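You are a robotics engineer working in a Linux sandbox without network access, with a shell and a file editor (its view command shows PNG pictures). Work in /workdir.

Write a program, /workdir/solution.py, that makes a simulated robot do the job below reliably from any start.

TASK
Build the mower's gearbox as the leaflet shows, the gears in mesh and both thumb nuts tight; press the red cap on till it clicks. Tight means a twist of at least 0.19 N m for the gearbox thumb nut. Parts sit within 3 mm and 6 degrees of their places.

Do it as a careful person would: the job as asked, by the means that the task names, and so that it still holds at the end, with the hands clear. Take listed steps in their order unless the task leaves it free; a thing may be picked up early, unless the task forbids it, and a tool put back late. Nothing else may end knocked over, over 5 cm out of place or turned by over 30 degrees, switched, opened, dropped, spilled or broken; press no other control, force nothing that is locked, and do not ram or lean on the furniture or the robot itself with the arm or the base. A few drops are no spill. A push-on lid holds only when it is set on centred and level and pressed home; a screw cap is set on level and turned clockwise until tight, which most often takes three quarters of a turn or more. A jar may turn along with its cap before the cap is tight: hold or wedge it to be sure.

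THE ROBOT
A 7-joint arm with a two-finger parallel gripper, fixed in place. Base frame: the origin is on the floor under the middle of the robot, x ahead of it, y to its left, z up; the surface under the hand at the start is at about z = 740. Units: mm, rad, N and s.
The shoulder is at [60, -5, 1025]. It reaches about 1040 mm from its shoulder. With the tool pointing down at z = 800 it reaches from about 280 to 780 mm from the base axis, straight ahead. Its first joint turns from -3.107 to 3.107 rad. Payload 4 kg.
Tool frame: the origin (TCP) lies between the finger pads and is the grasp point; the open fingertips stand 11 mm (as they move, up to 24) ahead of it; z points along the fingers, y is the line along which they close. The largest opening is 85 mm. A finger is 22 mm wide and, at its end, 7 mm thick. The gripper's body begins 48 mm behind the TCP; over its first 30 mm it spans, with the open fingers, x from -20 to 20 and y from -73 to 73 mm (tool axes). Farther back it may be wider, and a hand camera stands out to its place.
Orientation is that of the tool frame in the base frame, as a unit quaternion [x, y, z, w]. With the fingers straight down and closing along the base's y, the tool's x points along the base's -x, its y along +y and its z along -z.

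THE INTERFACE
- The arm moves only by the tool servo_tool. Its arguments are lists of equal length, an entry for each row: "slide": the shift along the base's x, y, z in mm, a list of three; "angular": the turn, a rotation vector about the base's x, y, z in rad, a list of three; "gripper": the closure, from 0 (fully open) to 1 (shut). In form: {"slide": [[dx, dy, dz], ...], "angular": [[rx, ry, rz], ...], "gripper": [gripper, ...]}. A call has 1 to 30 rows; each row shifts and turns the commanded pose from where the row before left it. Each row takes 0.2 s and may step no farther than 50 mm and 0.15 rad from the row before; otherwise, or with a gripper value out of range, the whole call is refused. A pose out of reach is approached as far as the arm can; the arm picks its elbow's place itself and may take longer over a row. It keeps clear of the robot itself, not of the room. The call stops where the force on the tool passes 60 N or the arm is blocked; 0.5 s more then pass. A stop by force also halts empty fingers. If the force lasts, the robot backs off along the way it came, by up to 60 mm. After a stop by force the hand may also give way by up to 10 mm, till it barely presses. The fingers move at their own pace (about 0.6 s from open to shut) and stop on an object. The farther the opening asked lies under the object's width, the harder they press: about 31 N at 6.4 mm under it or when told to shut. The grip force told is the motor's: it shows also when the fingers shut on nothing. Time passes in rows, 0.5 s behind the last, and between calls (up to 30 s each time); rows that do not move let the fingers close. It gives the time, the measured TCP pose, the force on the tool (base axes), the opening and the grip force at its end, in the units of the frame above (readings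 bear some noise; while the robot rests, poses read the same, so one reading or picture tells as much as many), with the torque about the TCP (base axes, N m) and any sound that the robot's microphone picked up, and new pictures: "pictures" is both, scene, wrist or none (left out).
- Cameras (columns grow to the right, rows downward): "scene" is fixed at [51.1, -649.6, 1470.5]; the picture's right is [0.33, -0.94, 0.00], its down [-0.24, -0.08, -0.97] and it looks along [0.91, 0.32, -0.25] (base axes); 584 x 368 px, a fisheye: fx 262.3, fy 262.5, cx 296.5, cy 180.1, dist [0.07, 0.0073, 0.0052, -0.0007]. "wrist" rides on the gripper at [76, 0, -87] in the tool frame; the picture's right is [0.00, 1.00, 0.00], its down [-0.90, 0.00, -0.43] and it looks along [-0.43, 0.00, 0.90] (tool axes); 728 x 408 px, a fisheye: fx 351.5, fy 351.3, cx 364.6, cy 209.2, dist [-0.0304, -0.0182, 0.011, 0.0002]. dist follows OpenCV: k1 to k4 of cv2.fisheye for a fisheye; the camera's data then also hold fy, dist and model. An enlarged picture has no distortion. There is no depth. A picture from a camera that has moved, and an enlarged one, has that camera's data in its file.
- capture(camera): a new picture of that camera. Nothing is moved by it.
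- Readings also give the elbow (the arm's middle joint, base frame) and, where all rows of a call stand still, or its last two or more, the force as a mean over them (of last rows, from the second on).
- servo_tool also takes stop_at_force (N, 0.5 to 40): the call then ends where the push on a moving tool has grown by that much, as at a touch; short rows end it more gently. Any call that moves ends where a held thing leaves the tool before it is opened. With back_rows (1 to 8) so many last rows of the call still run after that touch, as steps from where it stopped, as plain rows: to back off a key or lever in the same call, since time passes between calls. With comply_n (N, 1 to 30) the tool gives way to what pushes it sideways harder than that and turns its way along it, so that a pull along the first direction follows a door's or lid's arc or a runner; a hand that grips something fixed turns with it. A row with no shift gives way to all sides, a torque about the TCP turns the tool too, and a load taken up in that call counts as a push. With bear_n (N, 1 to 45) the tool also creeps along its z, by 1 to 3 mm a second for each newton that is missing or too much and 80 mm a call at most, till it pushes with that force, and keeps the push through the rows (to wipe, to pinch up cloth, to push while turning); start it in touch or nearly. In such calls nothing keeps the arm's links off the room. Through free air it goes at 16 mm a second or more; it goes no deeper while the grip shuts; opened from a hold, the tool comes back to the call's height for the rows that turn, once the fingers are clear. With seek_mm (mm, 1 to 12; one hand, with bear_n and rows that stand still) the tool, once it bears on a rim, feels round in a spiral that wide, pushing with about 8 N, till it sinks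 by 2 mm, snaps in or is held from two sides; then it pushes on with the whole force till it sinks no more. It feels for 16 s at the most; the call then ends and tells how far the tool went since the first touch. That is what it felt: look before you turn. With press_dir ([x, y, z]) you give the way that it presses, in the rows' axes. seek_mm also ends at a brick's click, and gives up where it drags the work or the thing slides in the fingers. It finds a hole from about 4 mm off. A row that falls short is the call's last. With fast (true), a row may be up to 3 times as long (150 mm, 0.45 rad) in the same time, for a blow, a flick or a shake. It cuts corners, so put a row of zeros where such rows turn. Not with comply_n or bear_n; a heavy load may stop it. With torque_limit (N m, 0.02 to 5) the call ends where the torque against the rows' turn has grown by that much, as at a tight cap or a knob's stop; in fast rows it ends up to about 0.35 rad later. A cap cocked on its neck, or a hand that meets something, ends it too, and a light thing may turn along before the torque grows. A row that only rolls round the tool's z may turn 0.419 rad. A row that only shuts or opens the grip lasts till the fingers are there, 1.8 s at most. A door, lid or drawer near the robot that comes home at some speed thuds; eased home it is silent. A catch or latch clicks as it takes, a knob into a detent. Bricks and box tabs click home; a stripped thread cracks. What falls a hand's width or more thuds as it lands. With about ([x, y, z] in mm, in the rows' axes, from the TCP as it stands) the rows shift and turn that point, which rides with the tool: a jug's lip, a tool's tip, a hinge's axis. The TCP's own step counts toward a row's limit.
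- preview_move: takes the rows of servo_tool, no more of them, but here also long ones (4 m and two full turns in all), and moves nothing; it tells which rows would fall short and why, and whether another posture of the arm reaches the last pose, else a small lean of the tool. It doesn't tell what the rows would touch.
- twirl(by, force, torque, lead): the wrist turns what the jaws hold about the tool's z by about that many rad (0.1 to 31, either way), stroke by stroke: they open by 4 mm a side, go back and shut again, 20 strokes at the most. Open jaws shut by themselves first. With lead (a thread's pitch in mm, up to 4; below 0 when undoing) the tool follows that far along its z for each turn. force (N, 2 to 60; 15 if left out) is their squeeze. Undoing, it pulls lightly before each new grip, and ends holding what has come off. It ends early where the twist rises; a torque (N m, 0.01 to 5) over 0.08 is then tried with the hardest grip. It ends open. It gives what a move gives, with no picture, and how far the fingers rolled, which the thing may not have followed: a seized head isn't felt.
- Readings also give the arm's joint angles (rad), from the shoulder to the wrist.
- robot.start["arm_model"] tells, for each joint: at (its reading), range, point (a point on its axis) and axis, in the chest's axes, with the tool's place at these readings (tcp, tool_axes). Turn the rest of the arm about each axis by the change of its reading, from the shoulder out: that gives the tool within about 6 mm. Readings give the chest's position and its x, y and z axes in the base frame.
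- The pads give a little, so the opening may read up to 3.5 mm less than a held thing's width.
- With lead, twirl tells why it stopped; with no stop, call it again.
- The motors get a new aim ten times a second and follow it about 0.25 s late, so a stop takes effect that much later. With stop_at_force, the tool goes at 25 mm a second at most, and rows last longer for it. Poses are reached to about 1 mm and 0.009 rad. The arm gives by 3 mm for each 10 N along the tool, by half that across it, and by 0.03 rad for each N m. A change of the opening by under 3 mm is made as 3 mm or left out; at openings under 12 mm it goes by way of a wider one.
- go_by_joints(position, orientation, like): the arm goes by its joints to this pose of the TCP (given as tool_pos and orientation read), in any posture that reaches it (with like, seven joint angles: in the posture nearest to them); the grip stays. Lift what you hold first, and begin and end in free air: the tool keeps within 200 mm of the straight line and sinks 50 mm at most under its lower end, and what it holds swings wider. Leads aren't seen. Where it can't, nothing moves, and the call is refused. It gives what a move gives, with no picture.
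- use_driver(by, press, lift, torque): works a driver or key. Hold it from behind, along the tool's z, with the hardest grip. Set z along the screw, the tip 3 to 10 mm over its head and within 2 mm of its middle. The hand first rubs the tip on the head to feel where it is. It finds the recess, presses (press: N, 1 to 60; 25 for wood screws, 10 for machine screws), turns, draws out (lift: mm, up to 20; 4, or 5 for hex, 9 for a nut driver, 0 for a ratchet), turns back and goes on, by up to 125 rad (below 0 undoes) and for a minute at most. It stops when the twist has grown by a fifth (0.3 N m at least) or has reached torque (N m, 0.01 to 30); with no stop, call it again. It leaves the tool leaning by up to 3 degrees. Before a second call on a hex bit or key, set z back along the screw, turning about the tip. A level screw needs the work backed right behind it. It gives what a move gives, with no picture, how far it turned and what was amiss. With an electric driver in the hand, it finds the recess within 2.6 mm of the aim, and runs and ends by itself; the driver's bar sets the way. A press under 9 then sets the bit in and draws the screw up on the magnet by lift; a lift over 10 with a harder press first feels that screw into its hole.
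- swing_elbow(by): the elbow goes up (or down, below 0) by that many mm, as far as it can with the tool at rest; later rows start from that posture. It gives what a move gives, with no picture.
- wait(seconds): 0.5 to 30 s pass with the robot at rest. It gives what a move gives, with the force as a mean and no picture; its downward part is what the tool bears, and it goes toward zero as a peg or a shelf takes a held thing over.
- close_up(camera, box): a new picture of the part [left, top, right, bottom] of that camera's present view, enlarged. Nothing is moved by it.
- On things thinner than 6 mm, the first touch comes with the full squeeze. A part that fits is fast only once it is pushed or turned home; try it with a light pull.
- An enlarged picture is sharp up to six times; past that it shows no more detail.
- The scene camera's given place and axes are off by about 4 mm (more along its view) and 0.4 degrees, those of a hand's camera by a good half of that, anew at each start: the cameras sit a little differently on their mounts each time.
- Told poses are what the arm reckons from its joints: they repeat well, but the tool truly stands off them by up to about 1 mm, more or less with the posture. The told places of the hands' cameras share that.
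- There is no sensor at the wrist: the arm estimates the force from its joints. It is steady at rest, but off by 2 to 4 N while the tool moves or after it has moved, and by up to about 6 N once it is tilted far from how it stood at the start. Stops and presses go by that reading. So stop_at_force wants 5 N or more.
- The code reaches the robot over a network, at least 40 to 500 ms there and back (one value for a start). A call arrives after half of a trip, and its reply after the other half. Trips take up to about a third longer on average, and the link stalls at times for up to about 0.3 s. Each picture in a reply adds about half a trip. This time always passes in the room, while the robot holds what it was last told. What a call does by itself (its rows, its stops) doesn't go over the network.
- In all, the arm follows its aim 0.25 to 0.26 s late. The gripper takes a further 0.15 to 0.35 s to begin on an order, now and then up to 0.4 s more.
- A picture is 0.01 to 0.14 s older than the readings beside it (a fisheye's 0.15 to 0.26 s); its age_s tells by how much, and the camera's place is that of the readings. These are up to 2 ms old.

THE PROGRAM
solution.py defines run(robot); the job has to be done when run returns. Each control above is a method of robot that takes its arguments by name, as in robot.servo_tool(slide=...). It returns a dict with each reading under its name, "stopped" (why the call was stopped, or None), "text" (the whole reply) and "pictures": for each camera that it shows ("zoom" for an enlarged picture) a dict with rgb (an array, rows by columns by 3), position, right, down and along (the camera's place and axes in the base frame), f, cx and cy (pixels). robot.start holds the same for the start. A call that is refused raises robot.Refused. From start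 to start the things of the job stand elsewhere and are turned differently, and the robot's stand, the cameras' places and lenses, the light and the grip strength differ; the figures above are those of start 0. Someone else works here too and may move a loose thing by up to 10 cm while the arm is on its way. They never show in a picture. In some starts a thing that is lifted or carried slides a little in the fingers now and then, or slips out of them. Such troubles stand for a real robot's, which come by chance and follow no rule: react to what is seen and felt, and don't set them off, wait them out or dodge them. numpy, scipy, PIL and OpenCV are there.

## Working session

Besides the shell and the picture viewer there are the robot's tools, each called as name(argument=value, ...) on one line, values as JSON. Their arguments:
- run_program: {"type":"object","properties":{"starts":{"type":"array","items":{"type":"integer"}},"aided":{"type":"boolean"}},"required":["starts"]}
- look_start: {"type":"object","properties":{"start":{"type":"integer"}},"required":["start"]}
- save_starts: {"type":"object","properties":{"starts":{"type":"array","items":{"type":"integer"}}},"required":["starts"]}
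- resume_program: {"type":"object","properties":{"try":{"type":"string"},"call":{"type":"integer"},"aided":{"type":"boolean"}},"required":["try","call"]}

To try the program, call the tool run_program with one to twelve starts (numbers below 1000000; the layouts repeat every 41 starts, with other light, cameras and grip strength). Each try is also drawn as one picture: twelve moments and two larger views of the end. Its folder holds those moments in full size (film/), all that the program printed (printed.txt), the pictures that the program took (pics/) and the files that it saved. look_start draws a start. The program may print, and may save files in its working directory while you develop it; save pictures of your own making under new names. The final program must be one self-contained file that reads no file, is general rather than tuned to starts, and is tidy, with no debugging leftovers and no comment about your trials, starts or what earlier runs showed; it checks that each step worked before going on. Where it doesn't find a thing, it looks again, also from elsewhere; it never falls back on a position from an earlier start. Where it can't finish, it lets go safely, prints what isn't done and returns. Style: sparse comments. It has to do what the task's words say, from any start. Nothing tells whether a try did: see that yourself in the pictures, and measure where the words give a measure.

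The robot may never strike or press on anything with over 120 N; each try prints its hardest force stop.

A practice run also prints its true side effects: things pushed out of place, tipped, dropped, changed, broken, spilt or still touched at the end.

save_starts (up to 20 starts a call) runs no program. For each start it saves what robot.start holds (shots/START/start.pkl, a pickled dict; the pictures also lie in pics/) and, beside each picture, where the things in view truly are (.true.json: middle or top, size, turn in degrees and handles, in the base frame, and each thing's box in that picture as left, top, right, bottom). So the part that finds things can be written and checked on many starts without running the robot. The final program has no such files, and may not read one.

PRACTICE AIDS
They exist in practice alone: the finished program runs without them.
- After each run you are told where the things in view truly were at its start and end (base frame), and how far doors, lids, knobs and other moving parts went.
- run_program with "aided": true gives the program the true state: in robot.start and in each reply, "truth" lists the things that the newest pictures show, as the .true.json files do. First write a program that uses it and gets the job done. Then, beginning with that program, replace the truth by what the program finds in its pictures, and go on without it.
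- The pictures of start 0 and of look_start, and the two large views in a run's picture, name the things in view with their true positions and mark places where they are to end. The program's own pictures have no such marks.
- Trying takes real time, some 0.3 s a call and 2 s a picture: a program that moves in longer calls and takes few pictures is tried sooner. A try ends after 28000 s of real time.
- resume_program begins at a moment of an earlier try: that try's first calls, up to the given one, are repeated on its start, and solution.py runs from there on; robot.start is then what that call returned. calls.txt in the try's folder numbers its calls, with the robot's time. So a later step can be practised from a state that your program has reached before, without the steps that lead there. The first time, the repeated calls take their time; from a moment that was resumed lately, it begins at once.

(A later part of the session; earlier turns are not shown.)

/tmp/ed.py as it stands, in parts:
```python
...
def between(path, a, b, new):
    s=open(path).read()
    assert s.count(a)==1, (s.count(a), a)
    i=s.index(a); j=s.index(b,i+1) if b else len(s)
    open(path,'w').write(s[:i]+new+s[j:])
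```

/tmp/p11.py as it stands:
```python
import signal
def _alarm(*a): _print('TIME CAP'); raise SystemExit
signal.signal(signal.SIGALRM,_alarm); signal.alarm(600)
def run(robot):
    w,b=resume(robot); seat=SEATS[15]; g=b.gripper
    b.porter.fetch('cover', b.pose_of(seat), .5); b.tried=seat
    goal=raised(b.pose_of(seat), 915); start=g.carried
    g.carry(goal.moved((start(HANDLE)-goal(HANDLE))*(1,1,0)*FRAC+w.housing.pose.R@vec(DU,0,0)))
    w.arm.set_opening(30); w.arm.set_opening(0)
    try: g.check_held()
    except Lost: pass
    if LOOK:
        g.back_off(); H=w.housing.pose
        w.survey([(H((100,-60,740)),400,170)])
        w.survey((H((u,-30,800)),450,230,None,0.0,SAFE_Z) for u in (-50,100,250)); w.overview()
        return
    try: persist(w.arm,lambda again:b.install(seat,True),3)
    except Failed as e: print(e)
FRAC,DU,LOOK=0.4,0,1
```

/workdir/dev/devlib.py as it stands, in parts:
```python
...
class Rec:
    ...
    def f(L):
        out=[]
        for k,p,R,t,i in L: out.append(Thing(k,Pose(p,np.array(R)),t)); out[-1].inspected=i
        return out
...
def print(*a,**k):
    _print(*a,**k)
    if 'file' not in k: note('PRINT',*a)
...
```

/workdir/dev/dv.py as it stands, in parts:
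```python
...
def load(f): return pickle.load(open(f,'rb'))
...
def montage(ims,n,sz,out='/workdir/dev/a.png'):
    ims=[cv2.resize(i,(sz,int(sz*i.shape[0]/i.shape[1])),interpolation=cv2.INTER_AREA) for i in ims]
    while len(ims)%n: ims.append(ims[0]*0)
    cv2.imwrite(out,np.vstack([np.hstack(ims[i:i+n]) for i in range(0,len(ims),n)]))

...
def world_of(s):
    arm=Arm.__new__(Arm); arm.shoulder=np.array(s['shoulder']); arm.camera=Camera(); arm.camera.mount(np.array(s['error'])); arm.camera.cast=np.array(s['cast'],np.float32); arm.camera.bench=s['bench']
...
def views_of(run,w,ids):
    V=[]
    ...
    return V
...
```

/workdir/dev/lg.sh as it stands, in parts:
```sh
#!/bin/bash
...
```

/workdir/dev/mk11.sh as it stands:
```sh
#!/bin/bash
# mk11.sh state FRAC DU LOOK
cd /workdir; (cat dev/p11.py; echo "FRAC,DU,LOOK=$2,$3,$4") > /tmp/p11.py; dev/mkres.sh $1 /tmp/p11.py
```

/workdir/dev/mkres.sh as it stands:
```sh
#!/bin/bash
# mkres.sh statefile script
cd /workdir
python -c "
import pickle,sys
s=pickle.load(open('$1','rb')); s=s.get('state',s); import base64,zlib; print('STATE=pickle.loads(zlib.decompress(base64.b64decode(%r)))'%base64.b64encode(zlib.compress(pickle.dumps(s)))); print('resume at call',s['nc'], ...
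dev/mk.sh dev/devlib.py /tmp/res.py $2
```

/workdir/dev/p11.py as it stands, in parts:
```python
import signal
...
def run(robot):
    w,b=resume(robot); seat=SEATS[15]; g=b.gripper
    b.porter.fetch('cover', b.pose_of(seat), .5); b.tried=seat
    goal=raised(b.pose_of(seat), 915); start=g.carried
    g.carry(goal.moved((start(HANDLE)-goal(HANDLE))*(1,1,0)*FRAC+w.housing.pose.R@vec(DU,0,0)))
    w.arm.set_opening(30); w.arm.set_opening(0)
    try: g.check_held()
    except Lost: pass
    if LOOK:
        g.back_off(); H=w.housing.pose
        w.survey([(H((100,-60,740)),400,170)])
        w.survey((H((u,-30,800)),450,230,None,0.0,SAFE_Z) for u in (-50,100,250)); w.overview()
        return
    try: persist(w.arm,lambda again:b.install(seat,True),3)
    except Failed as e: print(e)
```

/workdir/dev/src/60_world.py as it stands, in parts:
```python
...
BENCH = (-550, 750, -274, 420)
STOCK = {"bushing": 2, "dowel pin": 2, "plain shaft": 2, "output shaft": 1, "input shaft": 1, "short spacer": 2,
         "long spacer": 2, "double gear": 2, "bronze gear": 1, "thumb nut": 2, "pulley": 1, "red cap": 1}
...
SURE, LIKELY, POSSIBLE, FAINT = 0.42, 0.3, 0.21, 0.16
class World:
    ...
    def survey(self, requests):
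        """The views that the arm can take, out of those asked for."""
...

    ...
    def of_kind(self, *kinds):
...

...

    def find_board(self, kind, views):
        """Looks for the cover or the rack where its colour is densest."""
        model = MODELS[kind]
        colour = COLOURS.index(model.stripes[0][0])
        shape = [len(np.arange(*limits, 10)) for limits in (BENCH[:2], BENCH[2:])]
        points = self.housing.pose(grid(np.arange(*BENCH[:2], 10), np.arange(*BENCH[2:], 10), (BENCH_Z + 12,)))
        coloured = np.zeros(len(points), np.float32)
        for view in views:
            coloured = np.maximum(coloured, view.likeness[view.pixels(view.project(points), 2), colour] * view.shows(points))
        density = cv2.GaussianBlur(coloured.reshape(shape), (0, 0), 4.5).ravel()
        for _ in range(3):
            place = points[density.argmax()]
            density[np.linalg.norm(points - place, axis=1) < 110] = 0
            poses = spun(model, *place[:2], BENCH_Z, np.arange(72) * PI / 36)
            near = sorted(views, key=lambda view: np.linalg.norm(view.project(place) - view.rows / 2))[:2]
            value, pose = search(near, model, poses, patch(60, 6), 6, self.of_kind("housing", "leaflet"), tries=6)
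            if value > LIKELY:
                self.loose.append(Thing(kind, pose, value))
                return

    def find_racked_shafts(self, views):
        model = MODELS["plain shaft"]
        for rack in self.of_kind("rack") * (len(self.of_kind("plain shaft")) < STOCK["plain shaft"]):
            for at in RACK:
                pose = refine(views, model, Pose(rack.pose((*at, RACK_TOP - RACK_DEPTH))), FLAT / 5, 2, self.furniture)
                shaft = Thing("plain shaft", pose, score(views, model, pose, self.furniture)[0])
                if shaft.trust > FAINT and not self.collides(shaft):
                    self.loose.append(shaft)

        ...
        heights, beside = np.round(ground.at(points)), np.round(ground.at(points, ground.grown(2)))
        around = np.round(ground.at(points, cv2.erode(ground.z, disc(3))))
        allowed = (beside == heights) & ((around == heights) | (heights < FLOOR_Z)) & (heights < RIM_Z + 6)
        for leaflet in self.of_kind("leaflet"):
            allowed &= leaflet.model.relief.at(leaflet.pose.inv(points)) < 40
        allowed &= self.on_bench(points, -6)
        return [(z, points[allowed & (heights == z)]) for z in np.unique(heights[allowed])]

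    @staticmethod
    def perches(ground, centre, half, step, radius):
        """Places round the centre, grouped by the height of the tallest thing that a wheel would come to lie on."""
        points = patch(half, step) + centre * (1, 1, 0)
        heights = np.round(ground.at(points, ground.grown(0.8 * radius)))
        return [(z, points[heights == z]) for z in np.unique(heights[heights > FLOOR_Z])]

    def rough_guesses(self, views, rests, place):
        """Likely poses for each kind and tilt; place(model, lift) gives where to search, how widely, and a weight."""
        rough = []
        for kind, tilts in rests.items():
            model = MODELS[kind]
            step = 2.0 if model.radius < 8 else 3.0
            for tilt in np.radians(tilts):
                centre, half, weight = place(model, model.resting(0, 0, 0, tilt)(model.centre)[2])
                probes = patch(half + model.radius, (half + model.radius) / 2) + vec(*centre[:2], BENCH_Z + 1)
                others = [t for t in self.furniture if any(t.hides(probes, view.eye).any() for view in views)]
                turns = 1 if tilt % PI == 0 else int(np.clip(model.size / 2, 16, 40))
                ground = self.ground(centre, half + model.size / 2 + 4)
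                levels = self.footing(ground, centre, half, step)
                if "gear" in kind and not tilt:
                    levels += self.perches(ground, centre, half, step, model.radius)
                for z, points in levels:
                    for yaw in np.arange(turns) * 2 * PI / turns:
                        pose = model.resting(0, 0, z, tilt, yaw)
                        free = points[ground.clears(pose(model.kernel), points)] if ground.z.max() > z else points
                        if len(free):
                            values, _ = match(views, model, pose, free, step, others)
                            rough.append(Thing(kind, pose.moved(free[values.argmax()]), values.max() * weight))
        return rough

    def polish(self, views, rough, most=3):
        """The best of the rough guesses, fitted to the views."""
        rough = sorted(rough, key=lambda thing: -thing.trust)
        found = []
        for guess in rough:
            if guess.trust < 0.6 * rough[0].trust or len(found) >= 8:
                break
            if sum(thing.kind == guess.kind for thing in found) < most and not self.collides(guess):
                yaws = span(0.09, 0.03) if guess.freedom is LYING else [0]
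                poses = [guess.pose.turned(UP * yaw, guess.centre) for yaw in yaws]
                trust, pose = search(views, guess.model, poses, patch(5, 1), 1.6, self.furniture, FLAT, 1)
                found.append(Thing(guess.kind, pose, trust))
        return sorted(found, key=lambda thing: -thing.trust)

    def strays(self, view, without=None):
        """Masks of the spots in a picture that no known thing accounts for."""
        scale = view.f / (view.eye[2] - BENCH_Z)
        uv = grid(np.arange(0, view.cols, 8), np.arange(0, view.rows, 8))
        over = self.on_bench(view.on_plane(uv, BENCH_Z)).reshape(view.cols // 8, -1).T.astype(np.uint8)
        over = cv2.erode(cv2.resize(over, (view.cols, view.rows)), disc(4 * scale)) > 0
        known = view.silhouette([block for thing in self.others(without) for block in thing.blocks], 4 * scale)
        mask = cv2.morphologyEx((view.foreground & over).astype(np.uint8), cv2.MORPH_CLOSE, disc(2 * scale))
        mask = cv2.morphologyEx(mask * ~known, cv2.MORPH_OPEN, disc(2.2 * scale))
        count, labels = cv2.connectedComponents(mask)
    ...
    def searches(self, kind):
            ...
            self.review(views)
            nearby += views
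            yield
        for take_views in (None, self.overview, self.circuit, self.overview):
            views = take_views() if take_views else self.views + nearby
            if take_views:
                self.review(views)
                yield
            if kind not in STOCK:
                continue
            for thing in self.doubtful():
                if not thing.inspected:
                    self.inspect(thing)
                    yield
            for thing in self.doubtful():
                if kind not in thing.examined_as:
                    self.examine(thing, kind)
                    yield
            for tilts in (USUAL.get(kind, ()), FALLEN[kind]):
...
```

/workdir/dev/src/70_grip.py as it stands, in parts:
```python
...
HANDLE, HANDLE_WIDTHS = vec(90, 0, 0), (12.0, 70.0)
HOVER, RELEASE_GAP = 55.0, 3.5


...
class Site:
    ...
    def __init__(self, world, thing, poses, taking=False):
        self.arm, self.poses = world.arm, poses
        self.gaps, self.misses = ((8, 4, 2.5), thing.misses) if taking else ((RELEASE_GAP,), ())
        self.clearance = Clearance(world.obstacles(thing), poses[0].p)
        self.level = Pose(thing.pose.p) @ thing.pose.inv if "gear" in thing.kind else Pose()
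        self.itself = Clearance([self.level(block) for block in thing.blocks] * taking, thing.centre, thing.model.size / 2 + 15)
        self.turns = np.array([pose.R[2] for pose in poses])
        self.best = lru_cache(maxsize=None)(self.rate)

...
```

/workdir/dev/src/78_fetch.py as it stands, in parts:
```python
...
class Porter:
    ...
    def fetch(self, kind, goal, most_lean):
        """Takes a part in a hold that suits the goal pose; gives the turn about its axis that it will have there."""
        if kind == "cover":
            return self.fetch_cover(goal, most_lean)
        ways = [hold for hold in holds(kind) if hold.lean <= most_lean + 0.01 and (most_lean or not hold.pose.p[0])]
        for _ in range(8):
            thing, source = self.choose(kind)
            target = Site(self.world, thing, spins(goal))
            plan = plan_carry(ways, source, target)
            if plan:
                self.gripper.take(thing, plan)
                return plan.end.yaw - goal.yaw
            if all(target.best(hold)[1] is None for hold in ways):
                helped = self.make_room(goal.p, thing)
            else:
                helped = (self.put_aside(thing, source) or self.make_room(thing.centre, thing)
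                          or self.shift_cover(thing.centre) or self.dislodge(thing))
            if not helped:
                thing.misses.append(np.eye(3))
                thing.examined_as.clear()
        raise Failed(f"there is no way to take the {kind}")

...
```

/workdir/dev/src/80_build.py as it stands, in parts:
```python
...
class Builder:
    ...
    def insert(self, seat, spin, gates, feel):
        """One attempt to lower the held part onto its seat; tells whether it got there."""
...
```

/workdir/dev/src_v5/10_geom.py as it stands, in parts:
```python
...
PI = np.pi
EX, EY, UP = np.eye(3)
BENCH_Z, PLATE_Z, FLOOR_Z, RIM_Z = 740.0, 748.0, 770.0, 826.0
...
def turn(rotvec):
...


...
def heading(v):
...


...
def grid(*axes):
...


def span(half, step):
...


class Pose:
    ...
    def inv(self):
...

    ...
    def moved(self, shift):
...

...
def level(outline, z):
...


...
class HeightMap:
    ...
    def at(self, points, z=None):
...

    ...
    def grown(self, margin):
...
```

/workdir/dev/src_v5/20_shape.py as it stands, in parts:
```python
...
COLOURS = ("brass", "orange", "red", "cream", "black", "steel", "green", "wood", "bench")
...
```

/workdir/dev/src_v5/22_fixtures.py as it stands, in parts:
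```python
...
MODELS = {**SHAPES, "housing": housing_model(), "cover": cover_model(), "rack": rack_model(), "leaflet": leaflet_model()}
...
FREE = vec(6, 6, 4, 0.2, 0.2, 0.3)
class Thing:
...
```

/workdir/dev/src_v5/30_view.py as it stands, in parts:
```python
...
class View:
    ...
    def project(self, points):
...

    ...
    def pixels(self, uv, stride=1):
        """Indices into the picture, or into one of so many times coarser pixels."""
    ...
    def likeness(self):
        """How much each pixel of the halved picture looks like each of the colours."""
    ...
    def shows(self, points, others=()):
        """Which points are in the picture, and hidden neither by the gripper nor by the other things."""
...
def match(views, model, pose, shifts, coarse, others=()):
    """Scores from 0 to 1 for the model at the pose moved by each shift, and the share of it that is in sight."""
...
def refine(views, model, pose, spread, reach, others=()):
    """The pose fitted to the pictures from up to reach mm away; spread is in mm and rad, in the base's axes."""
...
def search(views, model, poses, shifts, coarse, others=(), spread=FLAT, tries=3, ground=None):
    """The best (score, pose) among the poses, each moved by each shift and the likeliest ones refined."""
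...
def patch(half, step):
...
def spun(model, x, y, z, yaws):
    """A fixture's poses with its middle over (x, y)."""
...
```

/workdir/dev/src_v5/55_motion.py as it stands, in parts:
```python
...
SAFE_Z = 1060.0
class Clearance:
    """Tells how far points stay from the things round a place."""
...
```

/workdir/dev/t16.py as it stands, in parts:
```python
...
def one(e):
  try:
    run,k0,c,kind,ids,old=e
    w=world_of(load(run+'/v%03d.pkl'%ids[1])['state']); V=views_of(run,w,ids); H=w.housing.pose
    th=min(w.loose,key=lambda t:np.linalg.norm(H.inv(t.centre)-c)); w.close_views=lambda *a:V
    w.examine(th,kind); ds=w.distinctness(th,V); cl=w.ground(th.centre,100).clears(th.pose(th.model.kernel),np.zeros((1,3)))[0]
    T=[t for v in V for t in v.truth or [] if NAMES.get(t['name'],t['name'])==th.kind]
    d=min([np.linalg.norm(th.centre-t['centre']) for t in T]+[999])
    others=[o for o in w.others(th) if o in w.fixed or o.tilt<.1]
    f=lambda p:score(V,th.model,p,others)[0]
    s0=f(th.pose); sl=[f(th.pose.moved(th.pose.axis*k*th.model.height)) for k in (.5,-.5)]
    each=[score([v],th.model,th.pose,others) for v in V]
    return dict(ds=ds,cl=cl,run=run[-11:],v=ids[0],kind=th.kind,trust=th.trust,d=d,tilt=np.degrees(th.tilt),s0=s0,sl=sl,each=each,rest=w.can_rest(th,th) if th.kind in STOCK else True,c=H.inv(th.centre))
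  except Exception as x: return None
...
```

resume_program(try="038_start52", call=490, aided=true)

```text
start 52: the program ran to its end; ended at 1101 s after 75 calls; force stops 0; side effects: none; picture: runs/044_start52/film.png
truly, at the start (base frame, mm): bronze bushing middle [144.0, 591.0, 751.0], turned -169.0 degrees; plain shaft middle [575.0, 227.0, 788.0], turned -41.0 degrees; dowel pin middle [583.0, -53.0, 754.0], turned -55.0 degrees; bronze bushing middle [451.0, 622.0, 751.0], turned -158.0 degrees; plain shaft middle [608.0, 199.0, 788.0], turned -41.0 degrees; dowel pin middle [712.0, 191.0, 754.0], turned -129.0 degrees; short spacer middle [141.0, 493.0, 744.0], turned -113.0 degrees; double gear middle [271.0, 753.0, 752.0], turned -162.0 degrees; long spacer middle [154.0, 441.0, 751.0], turned -144.0 degrees; long spacer middle [190.0, 522.0, 751.0], turned -11.0 degrees; double gear middle [35.0, 575.0, 752.0], turned 132.0 degrees; short spacer middle [306.0, 588.0, 744.0], turned -103.0 degrees; input shaft middle [727.0, 3.0, 794.0], turned -24.0 degrees; output shaft middle [636.0, 264.0, 780.0], turned -113.0 degrees; bronze gear middle [486.0, 128.0, 749.0], turned 40.0 degrees; gearbox cover middle [322.0, 313.0, 752.0], turned 138.0 degrees
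truly, at the end (base frame, mm): plain shaft middle [424.0, 453.0, 794.0], turned -85.0 degrees; dowel pin middle [563.0, 400.0, 829.0], turned -101.0 degrees; double gear middle [424.0, 453.0, 791.0], turned -85.0 degrees; long spacer middle [424.0, 453.0, 814.0], turned 171.0 degrees; double gear middle [467.0, 410.0, 804.0], turned 62.0 degrees; input shaft middle [382.0, 495.0, 810.0], turned -70.0 degrees; output shaft middle [509.0, 368.0, 796.0], turned -144.0 degrees; bronze gear middle [509.0, 368.0, 814.0], turned -27.0 degrees; gearbox cover middle [342.0, 319.0, 810.0], turned 51.0 degrees; belt pulley middle [569.0, 52.0, 749.0], turned 35.0 degrees; gearbox thumb nut middle [26.0, 705.0, 752.0], turned 75.0 degrees; gearbox thumb nut middle [451.0, 760.0, 752.0], turned 125.0 degrees; red shaft cap middle [524.0, -7.0, 747.0], turned -64.0 degrees
```

```bash
cd /workdir && dev/mk11.sh runs/038_start52/state_15.pkl 0.4 0 1
```

```text
2546 solution.pyresume at call 490
```

resume_program(try="038_start52", call=490, aided=true)

```text
start 52: the program ran to its end; ended at 1101 s after 73 calls; force stops 0; side effects: none; picture: runs/045_start52/film.png
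truly, at the start (base frame, mm): bronze bushing middle [144.0, 591.0, 751.0], turned -169.0 degrees; plain shaft middle [575.0, 227.0, 788.0], turned -41.0 degrees; dowel pin middle [583.0, -53.0, 754.0], turned -55.0 degrees; bronze bushing middle [451.0, 622.0, 751.0], turned -158.0 degrees; plain shaft middle [608.0, 199.0, 788.0], turned -41.0 degrees; dowel pin middle [712.0, 191.0, 754.0], turned -129.0 degrees; short spacer middle [141.0, 493.0, 744.0], turned -113.0 degrees; double gear middle [271.0, 753.0, 752.0], turned -162.0 degrees; long spacer middle [154.0, 441.0, 751.0], turned -144.0 degrees; long spacer middle [190.0, 522.0, 751.0], turned -11.0 degrees; double gear middle [35.0, 575.0, 752.0], turned 132.0 degrees; short spacer middle [306.0, 588.0, 744.0], turned -103.0 degrees; input shaft middle [727.0, 3.0, 794.0], turned -24.0 degrees; output shaft middle [636.0, 264.0, 780.0], turned -113.0 degrees; bronze gear middle [486.0, 128.0, 749.0], turned 40.0 degrees; gearbox cover middle [322.0, 313.0, 752.0], turned 138.0 degrees
truly, at the end (base frame, mm): plain shaft middle [424.0, 453.0, 794.0], turned -85.0 degrees; dowel pin middle [563.0, 400.0, 829.0], turned -101.0 degrees; plain shaft middle [467.0, 410.0, 794.0], turned -86.0 degrees; dowel pin middle [367.0, 424.0, 829.0], turned 160.0 degrees; short spacer middle [467.0, 410.0, 820.0], turned -155.0 degrees; double gear middle [424.0, 453.0, 791.0], turned -85.0 degrees; long spacer middle [424.0, 453.0, 814.0], turned 171.0 degrees; double gear middle [467.0, 410.0, 804.0], turned 62.0 degrees; input shaft middle [382.0, 495.0, 810.0], turned -70.0 degrees; output shaft middle [509.0, 368.0, 796.0], turned -144.0 degrees; bronze gear middle [509.0, 368.0, 814.0], turned -27.0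 degrees; gearbox cover middle [291.0, 260.0, 754.0], turned 53.0 degrees; belt pulley middle [569.0, 52.0, 749.0], turned 35.0 degrees; gearbox thumb nut middle [26.0, 705.0, 752.0], turned 75.0 degrees; gearbox thumb nut middle [451.0, 760.0, 752.0], turned 125.0 degrees; red shaft cap middle [524.0, -7.0, 747.0], turned -64.0 degrees
```

```bash
cd /workdir && sed -i 's/w.arm.set_opening(30); /w.arm.set_opening(g.width+12); /' dev/p11.py && dev/mk11.sh runs/038_start52/state_15.pkl 0.2 0 1; cd dev; python - <<'E'
from dv import *
fs=sorted(glob.glob('/workdir/runs/044_start52/v*.png')); print([f[-8:] for f in fs])
montage([cv2.resize(cv2.imread(f),(400,300)) for f in fs[3:11]],4,300)
E
```

```text
2546 solution.py
['v104.png', 'v105.png', 'v106.png', 'v107.png', 'v108.png', 'v109.png', 'v110.png', 'v111.png', 'v112.png', 'v113.png', 'v114.png', 'v115.png', 'v116.png', 'v117.png', 'v118.png', 'v119.png', 'v120.png']resume at call 490
```

View /workdir/dev/a.png

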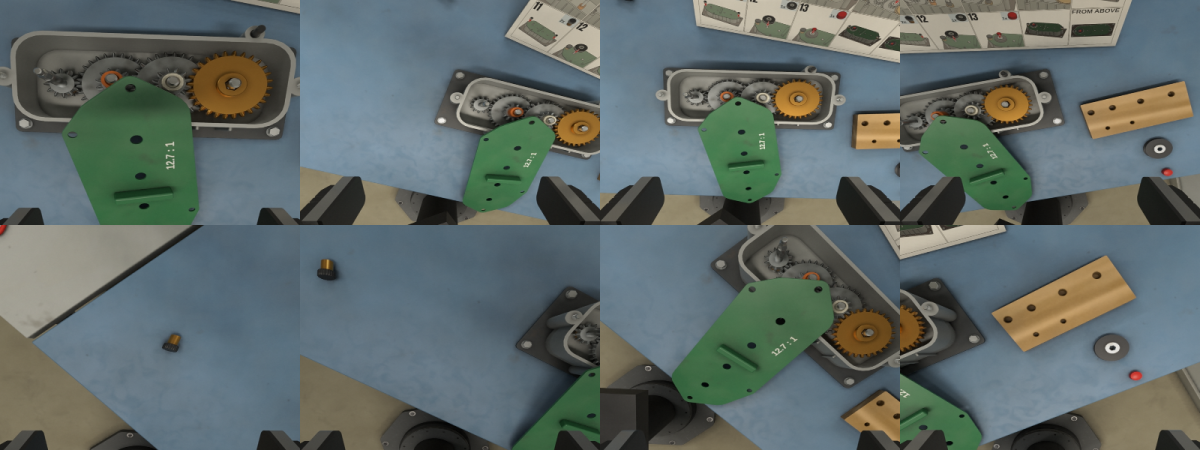

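resume_program(try="038_start52", call=490, aided=true)

```text
start 52: the program ran to its end; ended at 1110 s after 74 calls; force stops 0; side effects: none; picture: runs/046_start52/film.png
truly, at the start (base frame, mm): bronze bushing middle [144.0, 591.0, 751.0], turned -169.0 degrees; plain shaft middle [575.0, 227.0, 788.0], turned -41.0 degrees; dowel pin middle [583.0, -53.0, 754.0], turned -55.0 degrees; bronze bushing middle [451.0, 622.0, 751.0], turned -158.0 degrees; plain shaft middle [608.0, 199.0, 788.0], turned -41.0 degrees; dowel pin middle [712.0, 191.0, 754.0], turned -129.0 degrees; short spacer middle [141.0, 493.0, 744.0], turned -113.0 degrees; double gear middle [271.0, 753.0, 752.0], turned -162.0 degrees; long spacer middle [154.0, 441.0, 751.0], turned -144.0 degrees; long spacer middle [190.0, 522.0, 751.0], turned -11.0 degrees; double gear middle [35.0, 575.0, 752.0], turned 132.0 degrees; short spacer middle [306.0, 588.0, 744.0], turned -103.0 degrees; input shaft middle [727.0, 3.0, 794.0], turned -24.0 degrees; output shaft middle [636.0, 264.0, 780.0], turned -113.0 degrees; bronze gear middle [486.0, 128.0, 749.0], turned 40.0 degrees; gearbox cover middle [322.0, 313.0, 752.0], turned 138.0 degrees
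truly, at the end (base frame, mm): plain shaft middle [424.0, 453.0, 794.0], turned -85.0 degrees; dowel pin middle [563.0, 400.0, 829.0], turned -101.0 degrees; plain shaft middle [467.0, 410.0, 794.0], turned -86.0 degrees; dowel pin middle [367.0, 424.0, 829.0], turned -168.0 degrees; short spacer middle [467.0, 410.0, 820.0], turned -155.0 degrees; double gear middle [424.0, 453.0, 791.0], turned -85.0 degrees; long spacer middle [424.0, 453.0, 814.0], turned 171.0 degrees; double gear middle [467.0, 410.0, 804.0], turned 62.0 degrees; input shaft middle [382.0, 495.0, 810.0], turned -70.0 degrees; output shaft middle [509.0, 368.0, 796.0], turned -144.0 degrees; bronze gear middle [509.0, 368.0, 814.0], turned -27.0 degrees; gearbox cover middle [390.0, 326.0, 794.0], turned -44.0 degrees; belt pulley middle [569.0, 52.0, 749.0], turned 35.0 degrees; gearbox thumb nut middle [26.0, 705.0, 752.0], turned 75.0 degrees; gearbox thumb nut middle [451.0, 760.0, 752.0], turned 125.0 degrees; red shaft cap middle [524.0, -7.0, 747.0], turned -64.0 degrees
```

```bash
cd /workdir && dev/mk11.sh runs/038_start52/state_15.pkl 0.07 10 1
```

```text
2546 solution.pyresume at call 490
```

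resume_program(try="038_start52", call=490, aided=true)

```text
start 52: the program ran to its end; ended at 1098 s after 71 calls; force stops 0; side effects: none; picture: runs/047_start52/film.png
truly, at the start (base frame, mm): bronze bushing middle [144.0, 591.0, 751.0], turned -169.0 degrees; plain shaft middle [575.0, 227.0, 788.0], turned -41.0 degrees; dowel pin middle [583.0, -53.0, 754.0], turned -55.0 degrees; bronze bushing middle [451.0, 622.0, 751.0], turned -158.0 degrees; plain shaft middle [608.0, 199.0, 788.0], turned -41.0 degrees; dowel pin middle [712.0, 191.0, 754.0], turned -129.0 degrees; short spacer middle [141.0, 493.0, 744.0], turned -113.0 degrees; double gear middle [271.0, 753.0, 752.0], turned -162.0 degrees; long spacer middle [154.0, 441.0, 751.0], turned -144.0 degrees; long spacer middle [190.0, 522.0, 751.0], turned -11.0 degrees; double gear middle [35.0, 575.0, 752.0], turned 132.0 degrees; short spacer middle [306.0, 588.0, 744.0], turned -103.0 degrees; input shaft middle [727.0, 3.0, 794.0], turned -24.0 degrees; output shaft middle [636.0, 264.0, 780.0], turned -113.0 degrees; bronze gear middle [486.0, 128.0, 749.0], turned 40.0 degrees; gearbox cover middle [322.0, 313.0, 752.0], turned 138.0 degrees
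truly, at the end (base frame, mm): plain shaft middle [424.0, 453.0, 794.0], turned -85.0 degrees; dowel pin middle [563.0, 400.0, 829.0], turned -101.0 degrees; plain shaft middle [467.0, 410.0, 794.0], turned -86.0 degrees; dowel pin middle [367.0, 424.0, 829.0], turned -168.0 degrees; short spacer middle [467.0, 410.0, 820.0], turned -155.0 degrees; double gear middle [424.0, 453.0, 791.0], turned -85.0 degrees; long spacer middle [424.0, 453.0, 814.0], turned 171.0 degrees; double gear middle [467.0, 410.0, 804.0], turned 62.0 degrees; input shaft middle [382.0, 495.0, 810.0], turned -70.0 degrees; output shaft middle [509.0, 368.0, 796.0], turned -144.0 degrees; bronze gear middle [509.0, 368.0, 814.0], turned -27.0 degrees; gearbox cover middle [385.0, 305.0, 793.0], turned -37.0 degrees; belt pulley middle [569.0, 52.0, 749.0], turned 35.0 degrees; gearbox thumb nut middle [26.0, 705.0, 752.0], turned 75.0 degrees; gearbox thumb nut middle [451.0, 760.0, 752.0], turned 125.0 degrees; red shaft cap middle [524.0, -7.0, 747.0], turned -64.0 degrees
```

```bash
cd /workdir && python - <<'E'
import sys; sys.path.insert(0,'/workdir/dev'); from ed import *
W='dev/src/60_world.py'
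between(W,"    def find_board(self, kind, views):","    def find_racked_shafts",'''    @staticmethod
    def colouring(kind, views, points):
        """How much each point has the colour of the cover or the rack, in the view where it has most."""
        colour = COLOURS.index(MODELS[kind].stripes[0][0])
        return np.max([np.zeros(len(points))] + [view.likeness[view.pixels(view.project(points), 2), colour] * view.shows(points)
                                                 for view in views], 0)

    def find_board(self, kind, views):
        """Looks for the cover or the rack on the bench, where its colour is densest."""
        model = MODELS[kind]
        shape = [len(np.arange(*limits, 10)) for limits in (BENCH[:2], BENCH[2:])]
        points = self.housing.pose(grid(np.arange(*BENCH[:2], 10), np.arange(*BENCH[2:], 10), (BENCH_Z + 12,)))
        density = cv2.GaussianBlur(self.colouring(kind, views, points).reshape(shape), (0, 0), 4.5).ravel()
        for _ in range(3):
            place = points[density.argmax()]
            density[np.linalg.norm(points - place, axis=1) < 110] = 0
            poses = spun(model, *place[:2], BENCH_Z, np.arange(72) * PI / 36)
            near = sorted(views, key=lambda view: np.linalg.norm(view.project(place) - view.rows / 2))[:2]
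            value, pose = search(near, model, poses, patch(60, 6), 6, self.of_kind("housing", "leaflet"), tries=6)
            if value > LIKELY:
                self.loose.append(Thing(kind, pose, value))
                return

    def find_leaning_cover(self, views):
        """Looks for the cover in every attitude in which it may have come down on the housing."""
        model = MODELS["cover"]
        points = self.housing.pose(grid(np.arange(-200, 400, 8), np.arange(BENCH[2], 140, 8), (800,)))
        green = points[self.colouring("cover", views, points) > 180]
        if len(green) < 100:
            return
        centre = green.mean(0)
        yaw = heading(np.linalg.svd(green - centre, full_matrices=False)[2][0])
        ground = HeightMap([block for thing in self.fixed for block in thing.blocks], centre - 300, centre + 300, 2.0, BENCH_Z)
        tops, underside, rough = ground.grown(4), grid(np.arange(-60, 261, 10), span(70, 10), (0,)), []
        underside = underside[model.relief.at(underside) > 0]
        for end, twist, pitch, roll in grid((0, PI), span(0.16, 0.08), span(0.5, 0.1), span(1.2, 0.15)):
            R = turn(UP * (yaw + end + twist)) @ turn(EY * pitch) @ turn(EX * roll)
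            pose, shifts = Pose(centre - R @ model.centre, R), patch(40, 8)
            shifts[:, 2] = (ground.at(pose(underside) + shifts[:, None], tops) - pose(underside)[:, 2]).max(1)
            values, _ = match(views, model, pose, shifts, 10)
            rough.append((values.max(), pose.moved(shifts[values.argmax()])))
        poses = [refine(views, model, pose, 2 * FREE, 15) for _, pose in sorted(rough, key=lambda guess: -guess[0])[:20]]
        value, pose = search(views, model, poses, patch(4, 2), 2, spread=FREE)
        if value > max([SURE] + [cover.trust for cover in self.of_kind("cover")]):
            self.loose = [thing for thing in self.loose if thing.kind != "cover"] + [Thing("cover", pose, value)]

''')
E
cd dev; cat > t24.py <<'E'
from dv import *
for r in sys.argv[1:]:
    run=glob.glob('/workdir/runs/%s_*'%r)[0]; ids=sorted(int(f[-7:-4]) for f in glob.glob(run+'/v*.pkl'))[-14:]
    w=world_of(load(run+'/v%03d.pkl'%ids[-1])['state']); H=w.housing.pose
    w.loose=[t for t in w.loose if t.kind!='cover']
    V=views_of(run,w,ids)
    T=[t for v in V for t in v.truth or [] if t['name']=='gearbox cover'][0]; print(r,'true',H.inv(T['centre']),T['tilt'],T['yaw'])
    def rep(n):
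        for c in w.of_kind('cover'): print('  ',n,H.inv(c.centre),'tilt %.1f yaw %.1f trust %.2f'%(np.degrees(c.tilt),np.degrees(c.pose.yaw),c.trust),'%.0fs'%(time.time()-t0))
        w.loose=[t for t in w.loose if t.kind!='cover']
    t0=time.time(); w.find_board('cover',V[:1]); rep('flat near'); w.find_board('cover',V[4:]); rep('flat overview')
    t0=time.time(); w.find_leaning_cover(V[1:4]); rep('leaning')
E
timeout 560 python t24.py 043 044 046 047
```

```text
043 true [ 101.25 -219.84  754.  ] 2 51.0
   flat near [ 100.95 -220.48  752.  ] tilt 0.0 yaw 50.8 trust 0.55 1s
   flat overview [ 101.12 -219.83  752.  ] tilt 0.0 yaw 50.8 trust 0.63 3s
044 true [  96.31 -152.66  810.  ] 24 51.0
046 true [ 125.31 -113.78  794.  ] 44 -44.0
047 true [ 136.62 -132.16  793.  ] 30 -37.0
   leaning [ 136.91 -132.05  793.13] tilt 29.6 yaw -37.1 trust 0.85 25s
```

```bash
cd /workdir/dev; cat > t25.py <<'E'
from dv import *
ims=[]
for r in sys.argv[1:]:
    run=glob.glob('/workdir/runs/%s_*'%r)[0]; ids=sorted(int(f[-7:-4]) for f in glob.glob(run+'/v*.pkl'))[-14:]
    w=world_of(load(run+'/v%03d.pkl'%ids[-1])['state']); H=w.housing.pose
    V=views_of(run,w,ids)
    T=[t for v in V for t in v.truth or [] if t['name']=='gearbox cover'][0]; print(r,'true',H.inv(T['centre']),T['tilt'],T['yaw'])
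    points = H(grid(np.arange(-200, 400, 8), np.arange(BENCH[2], 140, 8), (800,)))
    c=w.colouring("cover", V[1:4], points); green=points[c>180]; centre=green.mean(0)
    print(len(green),H.inv(centre),np.degrees(heading(np.linalg.svd(green - centre, full_matrices=False)[2][0])),np.degrees(H.yaw))
    ims+= [cv2.cvtColor(c.reshape(75,-1).T[::-1].astype(np.uint8),cv2.COLOR_GRAY2BGR)]+[v.rgb[:,:,::-1] for v in V[1:4]]
montage([cv2.resize(i,(400,260)) for i in ims],4,300)
E
python t25.py 044 046 047
```

```text
044 true [  96.31 -152.66  810.  ] 24 51.0
582 [  96.4  -122.15  800.  ] 28.051140055862966 -44.99189367954508
046 true [ 125.31 -113.78  794.  ] 44 -44.0
377 [132.8  -91.74 800.  ] -25.82254170331809 -44.99189367954508
047 true [ 136.62 -132.16  793.  ] 30 -37.0
459 [ 148.11 -113.23  800.  ] -24.061069140695448 -44.99189367954508
```

View /workdir/dev/a.png

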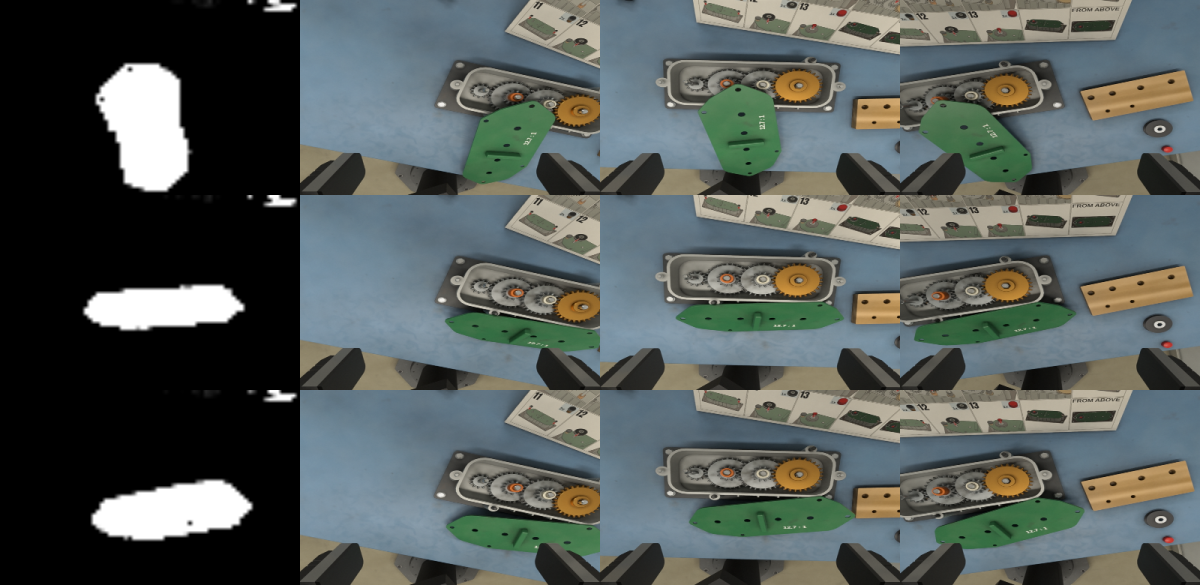

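```bash
cd /workdir && python - <<'E'
import sys; sys.path.insert(0,'/workdir/dev'); from ed import *
W='dev/src/60_world.py'; G='dev/src/70_grip.py'
sub(W,"""        centre = green.mean(0)
        yaw =""","""        green = green[np.linalg.norm(green - np.median(green, 0), axis=1) < 185]
        centre = green.mean(0)
        yaw =""")
between(W,"    def find_leaning_cover(self, views):","        points = self.housing.pose(grid(np.arange(-200, 400, 8)",'''    def find_leaning_cover(self):
        """Looks for the cover in every attitude in which it may have come down on the housing."""
        model = MODELS["cover"]
        views = self.survey((self.housing.pose((u, -50, 800)), 450, 240, None, 0.0, SAFE_Z) for u in (-50, 100, 250))
''')
sub(W,"""            if kind not in STOCK:
                continue
""","""            if kind == "cover":
                self.find_leaning_cover()
                yield
                continue
""")
sub(G,"""        self.level = Pose(thing.pose.p) @ thing.pose.inv if "gear" in thing.kind else Pose()
        self.itself = Clearance([self.level(block) for block in thing.blocks] * taking, thing.centre, thing.model.size / 2 + 15)
""","""        self.level = Pose(thing.pose.p) @ thing.pose.inv if thing.kind in FLAT_PARTS else Pose()
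        self.itself = Clearance([self.level(block) for block in thing.blocks] * taking, self.level(thing.centre), thing.model.size / 2 + 15)
""")
sub(G,"HOVER, RELEASE_GAP = 55.0, 3.5\n","""FLAT_PARTS = ("double gear", "bronze gear", "cover")
HOVER, RELEASE_GAP = 55.0, 3.5
""")
E
grep -n "gather(" dev/src/*.py | cut -c1-140
cd dev; sed -i 's/w.find_leaning_cover(V\[1:4\])/w.survey=lambda r:V[1:4]; w.find_leaning_cover()/' t24.py; timeout 560 python t24.py 043 044 045 046 047
```

```text
dev/src/60_world.py:337:            self.gather(kind, self.unfitted(kind))
dev/src/60_world.py:492:    def gather(self, kind, count):
dev/src/78_fetch.py:34:            known = self.world.gather(kind, 1 + stubborn)
dev/src/80_build.py:270:            self.world.gather(seat.kind, self.world.unfitted(seat.kind))
043 true [ 101.25 -219.84  754.  ] 2 51.0
   flat near [ 100.95 -220.48  752.  ] tilt 0.0 yaw 50.8 trust 0.55 1s
   flat overview [ 101.12 -219.83  752.  ] tilt 0.0 yaw 50.8 trust 0.63 3s
   leaning [ 101.2  -220.26  754.63] tilt 2.1 yaw 50.7 trust 0.74 24s
044 true [  96.31 -152.66  810.  ] 24 51.0
   leaning [  96.24 -152.85  809.42] tilt 23.6 yaw 51.0 trust 0.80 25s
045 true [ 101.96 -230.45  754.  ] 2 53.0
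   flat near [ 102.1  -230.37  752.  ] tilt 0.0 yaw 53.2 trust 0.53 1s
   flat overview [ 102.16 -230.25  752.  ] tilt 0.0 yaw 53.2 trust 0.74 3s
   leaning [ 102.06 -230.42  753.49] tilt 1.9 yaw 53.1 trust 0.75 23s
046 true [ 125.31 -113.78  794.  ] 44 -44.0
   leaning [ 125.12 -113.59  794.37] tilt 43.8 yaw -43.7 trust 0.80 25s
047 true [ 136.62 -132.16  793.  ] 30 -37.0
   leaning [ 136.91 -132.05  793.12] tilt 29.6 yaw -37.1 trust 0.85 25s
```

```bash
cd /workdir && dev/mk11.sh runs/038_start52/state_15.pkl 0.2 0 0
```

```text
2577 solution.pyresume at call 490
```

resume_program(try="038_start52", call=490, aided=true)

```text
start 52: the program ran to its end; ended at 1125 s after 70 calls; force stops 0; side effects: none; picture: runs/048_start52/film.png
truly, at the start (base frame, mm): bronze bushing middle [144.0, 591.0, 751.0], turned -169.0 degrees; plain shaft middle [575.0, 227.0, 788.0], turned -41.0 degrees; dowel pin middle [583.0, -53.0, 754.0], turned -55.0 degrees; bronze bushing middle [451.0, 622.0, 751.0], turned -158.0 degrees; plain shaft middle [608.0, 199.0, 788.0], turned -41.0 degrees; dowel pin middle [712.0, 191.0, 754.0], turned -129.0 degrees; short spacer middle [141.0, 493.0, 744.0], turned -113.0 degrees; double gear middle [271.0, 753.0, 752.0], turned -162.0 degrees; long spacer middle [154.0, 441.0, 751.0], turned -144.0 degrees; long spacer middle [190.0, 522.0, 751.0], turned -11.0 degrees; double gear middle [35.0, 575.0, 752.0], turned 132.0 degrees; short spacer middle [306.0, 588.0, 744.0], turned -103.0 degrees; input shaft middle [727.0, 3.0, 794.0], turned -24.0 degrees; output shaft middle [636.0, 264.0, 780.0], turned -113.0 degrees; bronze gear middle [486.0, 128.0, 749.0], turned 40.0 degrees; gearbox cover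 middle [322.0, 313.0, 752.0], turned 138.0 degrees
truly, at the end (base frame, mm): plain shaft middle [424.0, 453.0, 794.0], turned -85.0 degrees; dowel pin middle [563.0, 400.0, 829.0], turned -101.0 degrees; plain shaft middle [467.0, 410.0, 794.0], turned -86.0 degrees; dowel pin middle [367.0, 424.0, 829.0], turned -169.0 degrees; input shaft middle [382.0, 495.0, 810.0], turned -70.0 degrees; output shaft middle [509.0, 368.0, 796.0], turned -144.0 degrees; gearbox cover middle [453.0, 425.0, 838.0], turned -45.0 degrees; belt pulley middle [569.0, 52.0, 749.0], turned 35.0 degrees; gearbox thumb nut middle [26.0, 705.0, 752.0], turned 75.0 degrees; gearbox thumb nut middle [451.0, 760.0, 752.0], turned 125.0 degrees; red shaft cap middle [524.0, -7.0, 747.0], turned -64.0 degrees; gearbox leaflet middle [698.0, 505.0, 873.0], turned -55.0 degrees; drilled block middle [626.0, 153.0, 752.0], turned -41.0 degrees
```

```bash
cd /workdir && dev/lg.sh 048 | grep -v "^>" | cut -c1-200 | head -40; dev/mk11.sh runs/038_start52/state_15.pkl 0.0 25 0
```

```text
< inspect [v104] <cover [ 87.6 -170.9 752. ] tilt 0 trust 0.70> true [ 86.4 -171. 752. ] tilt 0 z [740.0, 764.0] yaw 183 4s
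< locate None <cover [ 87. -171.1 752. ] tilt 0 trust 0.70> true [ 86.4 -171. 752. ] tilt 0 z [740.0, 764.0] yaw 183 0s
< locate None <cover [ 86.4 -171.1 752. ] tilt 0 trust 0.70> true [ 86.4 -171. 752. ] tilt 0 z [740.0, 764.0] yaw 183 0s
< take None <cover [ 87. -171.1 751.9] tilt 0 trust 0.70> true [ 86.4 -171. 752. ] tilt 0 z [740.0, 764.0] yaw 183 7s
< fetch 0.00 13s
< find_at None 15s
< settle False 15s
< inspect [v111] <cover [ 133.1 -132.5 752. ] tilt 0 trust 0.62> true [ 132.4 -133.6 756. ] tilt 4 z [739.0, 773.0] yaw -3 3s
< locate None <cover [ 133. -134.7 752. ] tilt 0 trust 0.62> true [ 132.4 -133.6 756. ] tilt 4 z [739.0, 773.0] yaw -3 0s
< locate None <cover [ 131.1 -134.1 752. ] tilt 0 trust 0.62> true [ 132.4 -133.6 756. ] tilt 4 z [739.0, 773.0] yaw -3 0s
< take None <cover [ 131.1 -134. 751.9] tilt 0 trust 0.62> true [ 132.4 -133.6 756. ] tilt 4 z [739.0, 773.0] yaw -3 9s
< fetch 0.00 13s
 sight [ 0.3 0.7 -0.1] [-0. 0. 0.] score 0.32 <cover [100.4 0.5 891.5] tilt 0 trust 0.62> true [ 99.9 0.8 896. ] tilt 4 z [879.0, 913.0] yaw -0
 @ lower to 846.0: height 846.2 off [-0.6 -0.5] rot [-0.3 0.1 -0. ]
 @ lower to 818.0: height 821.5 off [ 0.2 -0.2] rot [-0. -0.1 -0. ]
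< insert True 7s
< find_at <cover [ 99.7 0.7 837.9] tilt 0 trust 0.61> 2s
< settle True 2s
2577 solution.pyresume at call 490
```

resume_program(try="038_start52", call=490, aided=true)

```text
start 52: the program ran to its end; ended at 1174 s after 78 calls; force stops 0; side effects: none; picture: runs/049_start52/film.png
truly, at the start (base frame, mm): bronze bushing middle [144.0, 591.0, 751.0], turned -169.0 degrees; plain shaft middle [575.0, 227.0, 788.0], turned -41.0 degrees; dowel pin middle [583.0, -53.0, 754.0], turned -55.0 degrees; bronze bushing middle [451.0, 622.0, 751.0], turned -158.0 degrees; plain shaft middle [608.0, 199.0, 788.0], turned -41.0 degrees; dowel pin middle [712.0, 191.0, 754.0], turned -129.0 degrees; short spacer middle [141.0, 493.0, 744.0], turned -113.0 degrees; double gear middle [271.0, 753.0, 752.0], turned -162.0 degrees; long spacer middle [154.0, 441.0, 751.0], turned -144.0 degrees; long spacer middle [190.0, 522.0, 751.0], turned -11.0 degrees; double gear middle [35.0, 575.0, 752.0], turned 132.0 degrees; short spacer middle [306.0, 588.0, 744.0], turned -103.0 degrees; input shaft middle [727.0, 3.0, 794.0], turned -24.0 degrees; output shaft middle [636.0, 264.0, 780.0], turned -113.0 degrees; bronze gear middle [486.0, 128.0, 749.0], turned 40.0 degrees; gearbox cover middle [322.0, 313.0, 752.0], turned 138.0 degrees
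truly, at the end (base frame, mm): plain shaft middle [424.0, 453.0, 794.0], turned -85.0 degrees; dowel pin middle [563.0, 400.0, 829.0], turned -101.0 degrees; plain shaft middle [467.0, 410.0, 794.0], turned -86.0 degrees; dowel pin middle [367.0, 424.0, 829.0], turned -173.0 degrees; input shaft middle [382.0, 495.0, 810.0], turned -70.0 degrees; output shaft middle [509.0, 368.0, 796.0], turned -144.0 degrees; gearbox cover middle [453.0, 424.0, 838.0], turned -45.0 degrees; belt pulley middle [569.0, 52.0, 749.0], turned 35.0 degrees; gearbox thumb nut middle [26.0, 705.0, 752.0], turned 75.0 degrees; gearbox thumb nut middle [451.0, 760.0, 752.0], turned 125.0 degrees; red shaft cap middle [524.0, -7.0, 747.0], turned -64.0 degrees; gearbox leaflet middle [698.0, 505.0, 873.0], turned -55.0 degrees; drilled block middle [626.0, 153.0, 752.0], turned -41.0 degrees
```

```bash
cd /workdir && dev/lg.sh 049 | grep -v "^>" | cut -c1-200 | head -40
```

```text
< inspect [v104] <cover [ 87.7 -171. 752. ] tilt 0 trust 0.70> true [ 86.4 -171. 752. ] tilt 0 z [740.0, 764.0] yaw 183 4s
< locate None <cover [ 86.8 -170.9 752. ] tilt 0 trust 0.70> true [ 86.4 -171. 752. ] tilt 0 z [740.0, 764.0] yaw 183 0s
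< locate None <cover [ 86.5 -170.9 752. ] tilt 0 trust 0.70> true [ 86.4 -171. 752. ] tilt 0 z [740.0, 764.0] yaw 183 0s
< take None <cover [ 86.9 -170.9 751.8] tilt 0 trust 0.70> true [ 86.4 -171. 752. ] tilt 0 z [740.0, 764.0] yaw 183 7s
< fetch 0.00 13s
< find_at None 16s
< settle False 16s
< inspect [v115] <cover [125.9 0.5 864.1] tilt 6 trust 0.75> true [126. 0.1 864. ] tilt 6 z [835.0, 893.0] yaw -0 10s
< locate None <cover [125.7 0.8 864.1] tilt 6 trust 0.75> true [126. 0.1 864. ] tilt 6 z [835.0, 893.0] yaw -0 0s
< locate None <cover [125.8 0.8 864.1] tilt 6 trust 0.75> true [126. 0.1 864. ] tilt 6 z [835.0, 893.0] yaw -0 0s
< take None <cover [125.7 0.8 864.1] tilt 6 trust 0.75> true [126. 0.1 864. ] tilt 6 z [835.0, 893.0] yaw -0 9s
< fetch 0.00 19s
 sight [-0.3 -0.3 -0.2] [-0. 0.5 0. ] score 0.62 <cover [ 99.7 -0.6 890.7] tilt 1 trust 0.75> true [ 99.9 -0.6 891. ] tilt 1 z [877.0, 904.0] yaw -0
 @ lower to 846.0: height 844.9 off [0. 0.1] rot [ 0.2 -0.1 -0.1]
 @ lower to 818.0: height 825.8 off [0.3 0.1] rot [-0.1 -0. -0.1]
< insert True 6s
< find_at <cover [100.1 0.3 837.7] tilt 0 trust 0.57> 2s
< settle True 2s
```

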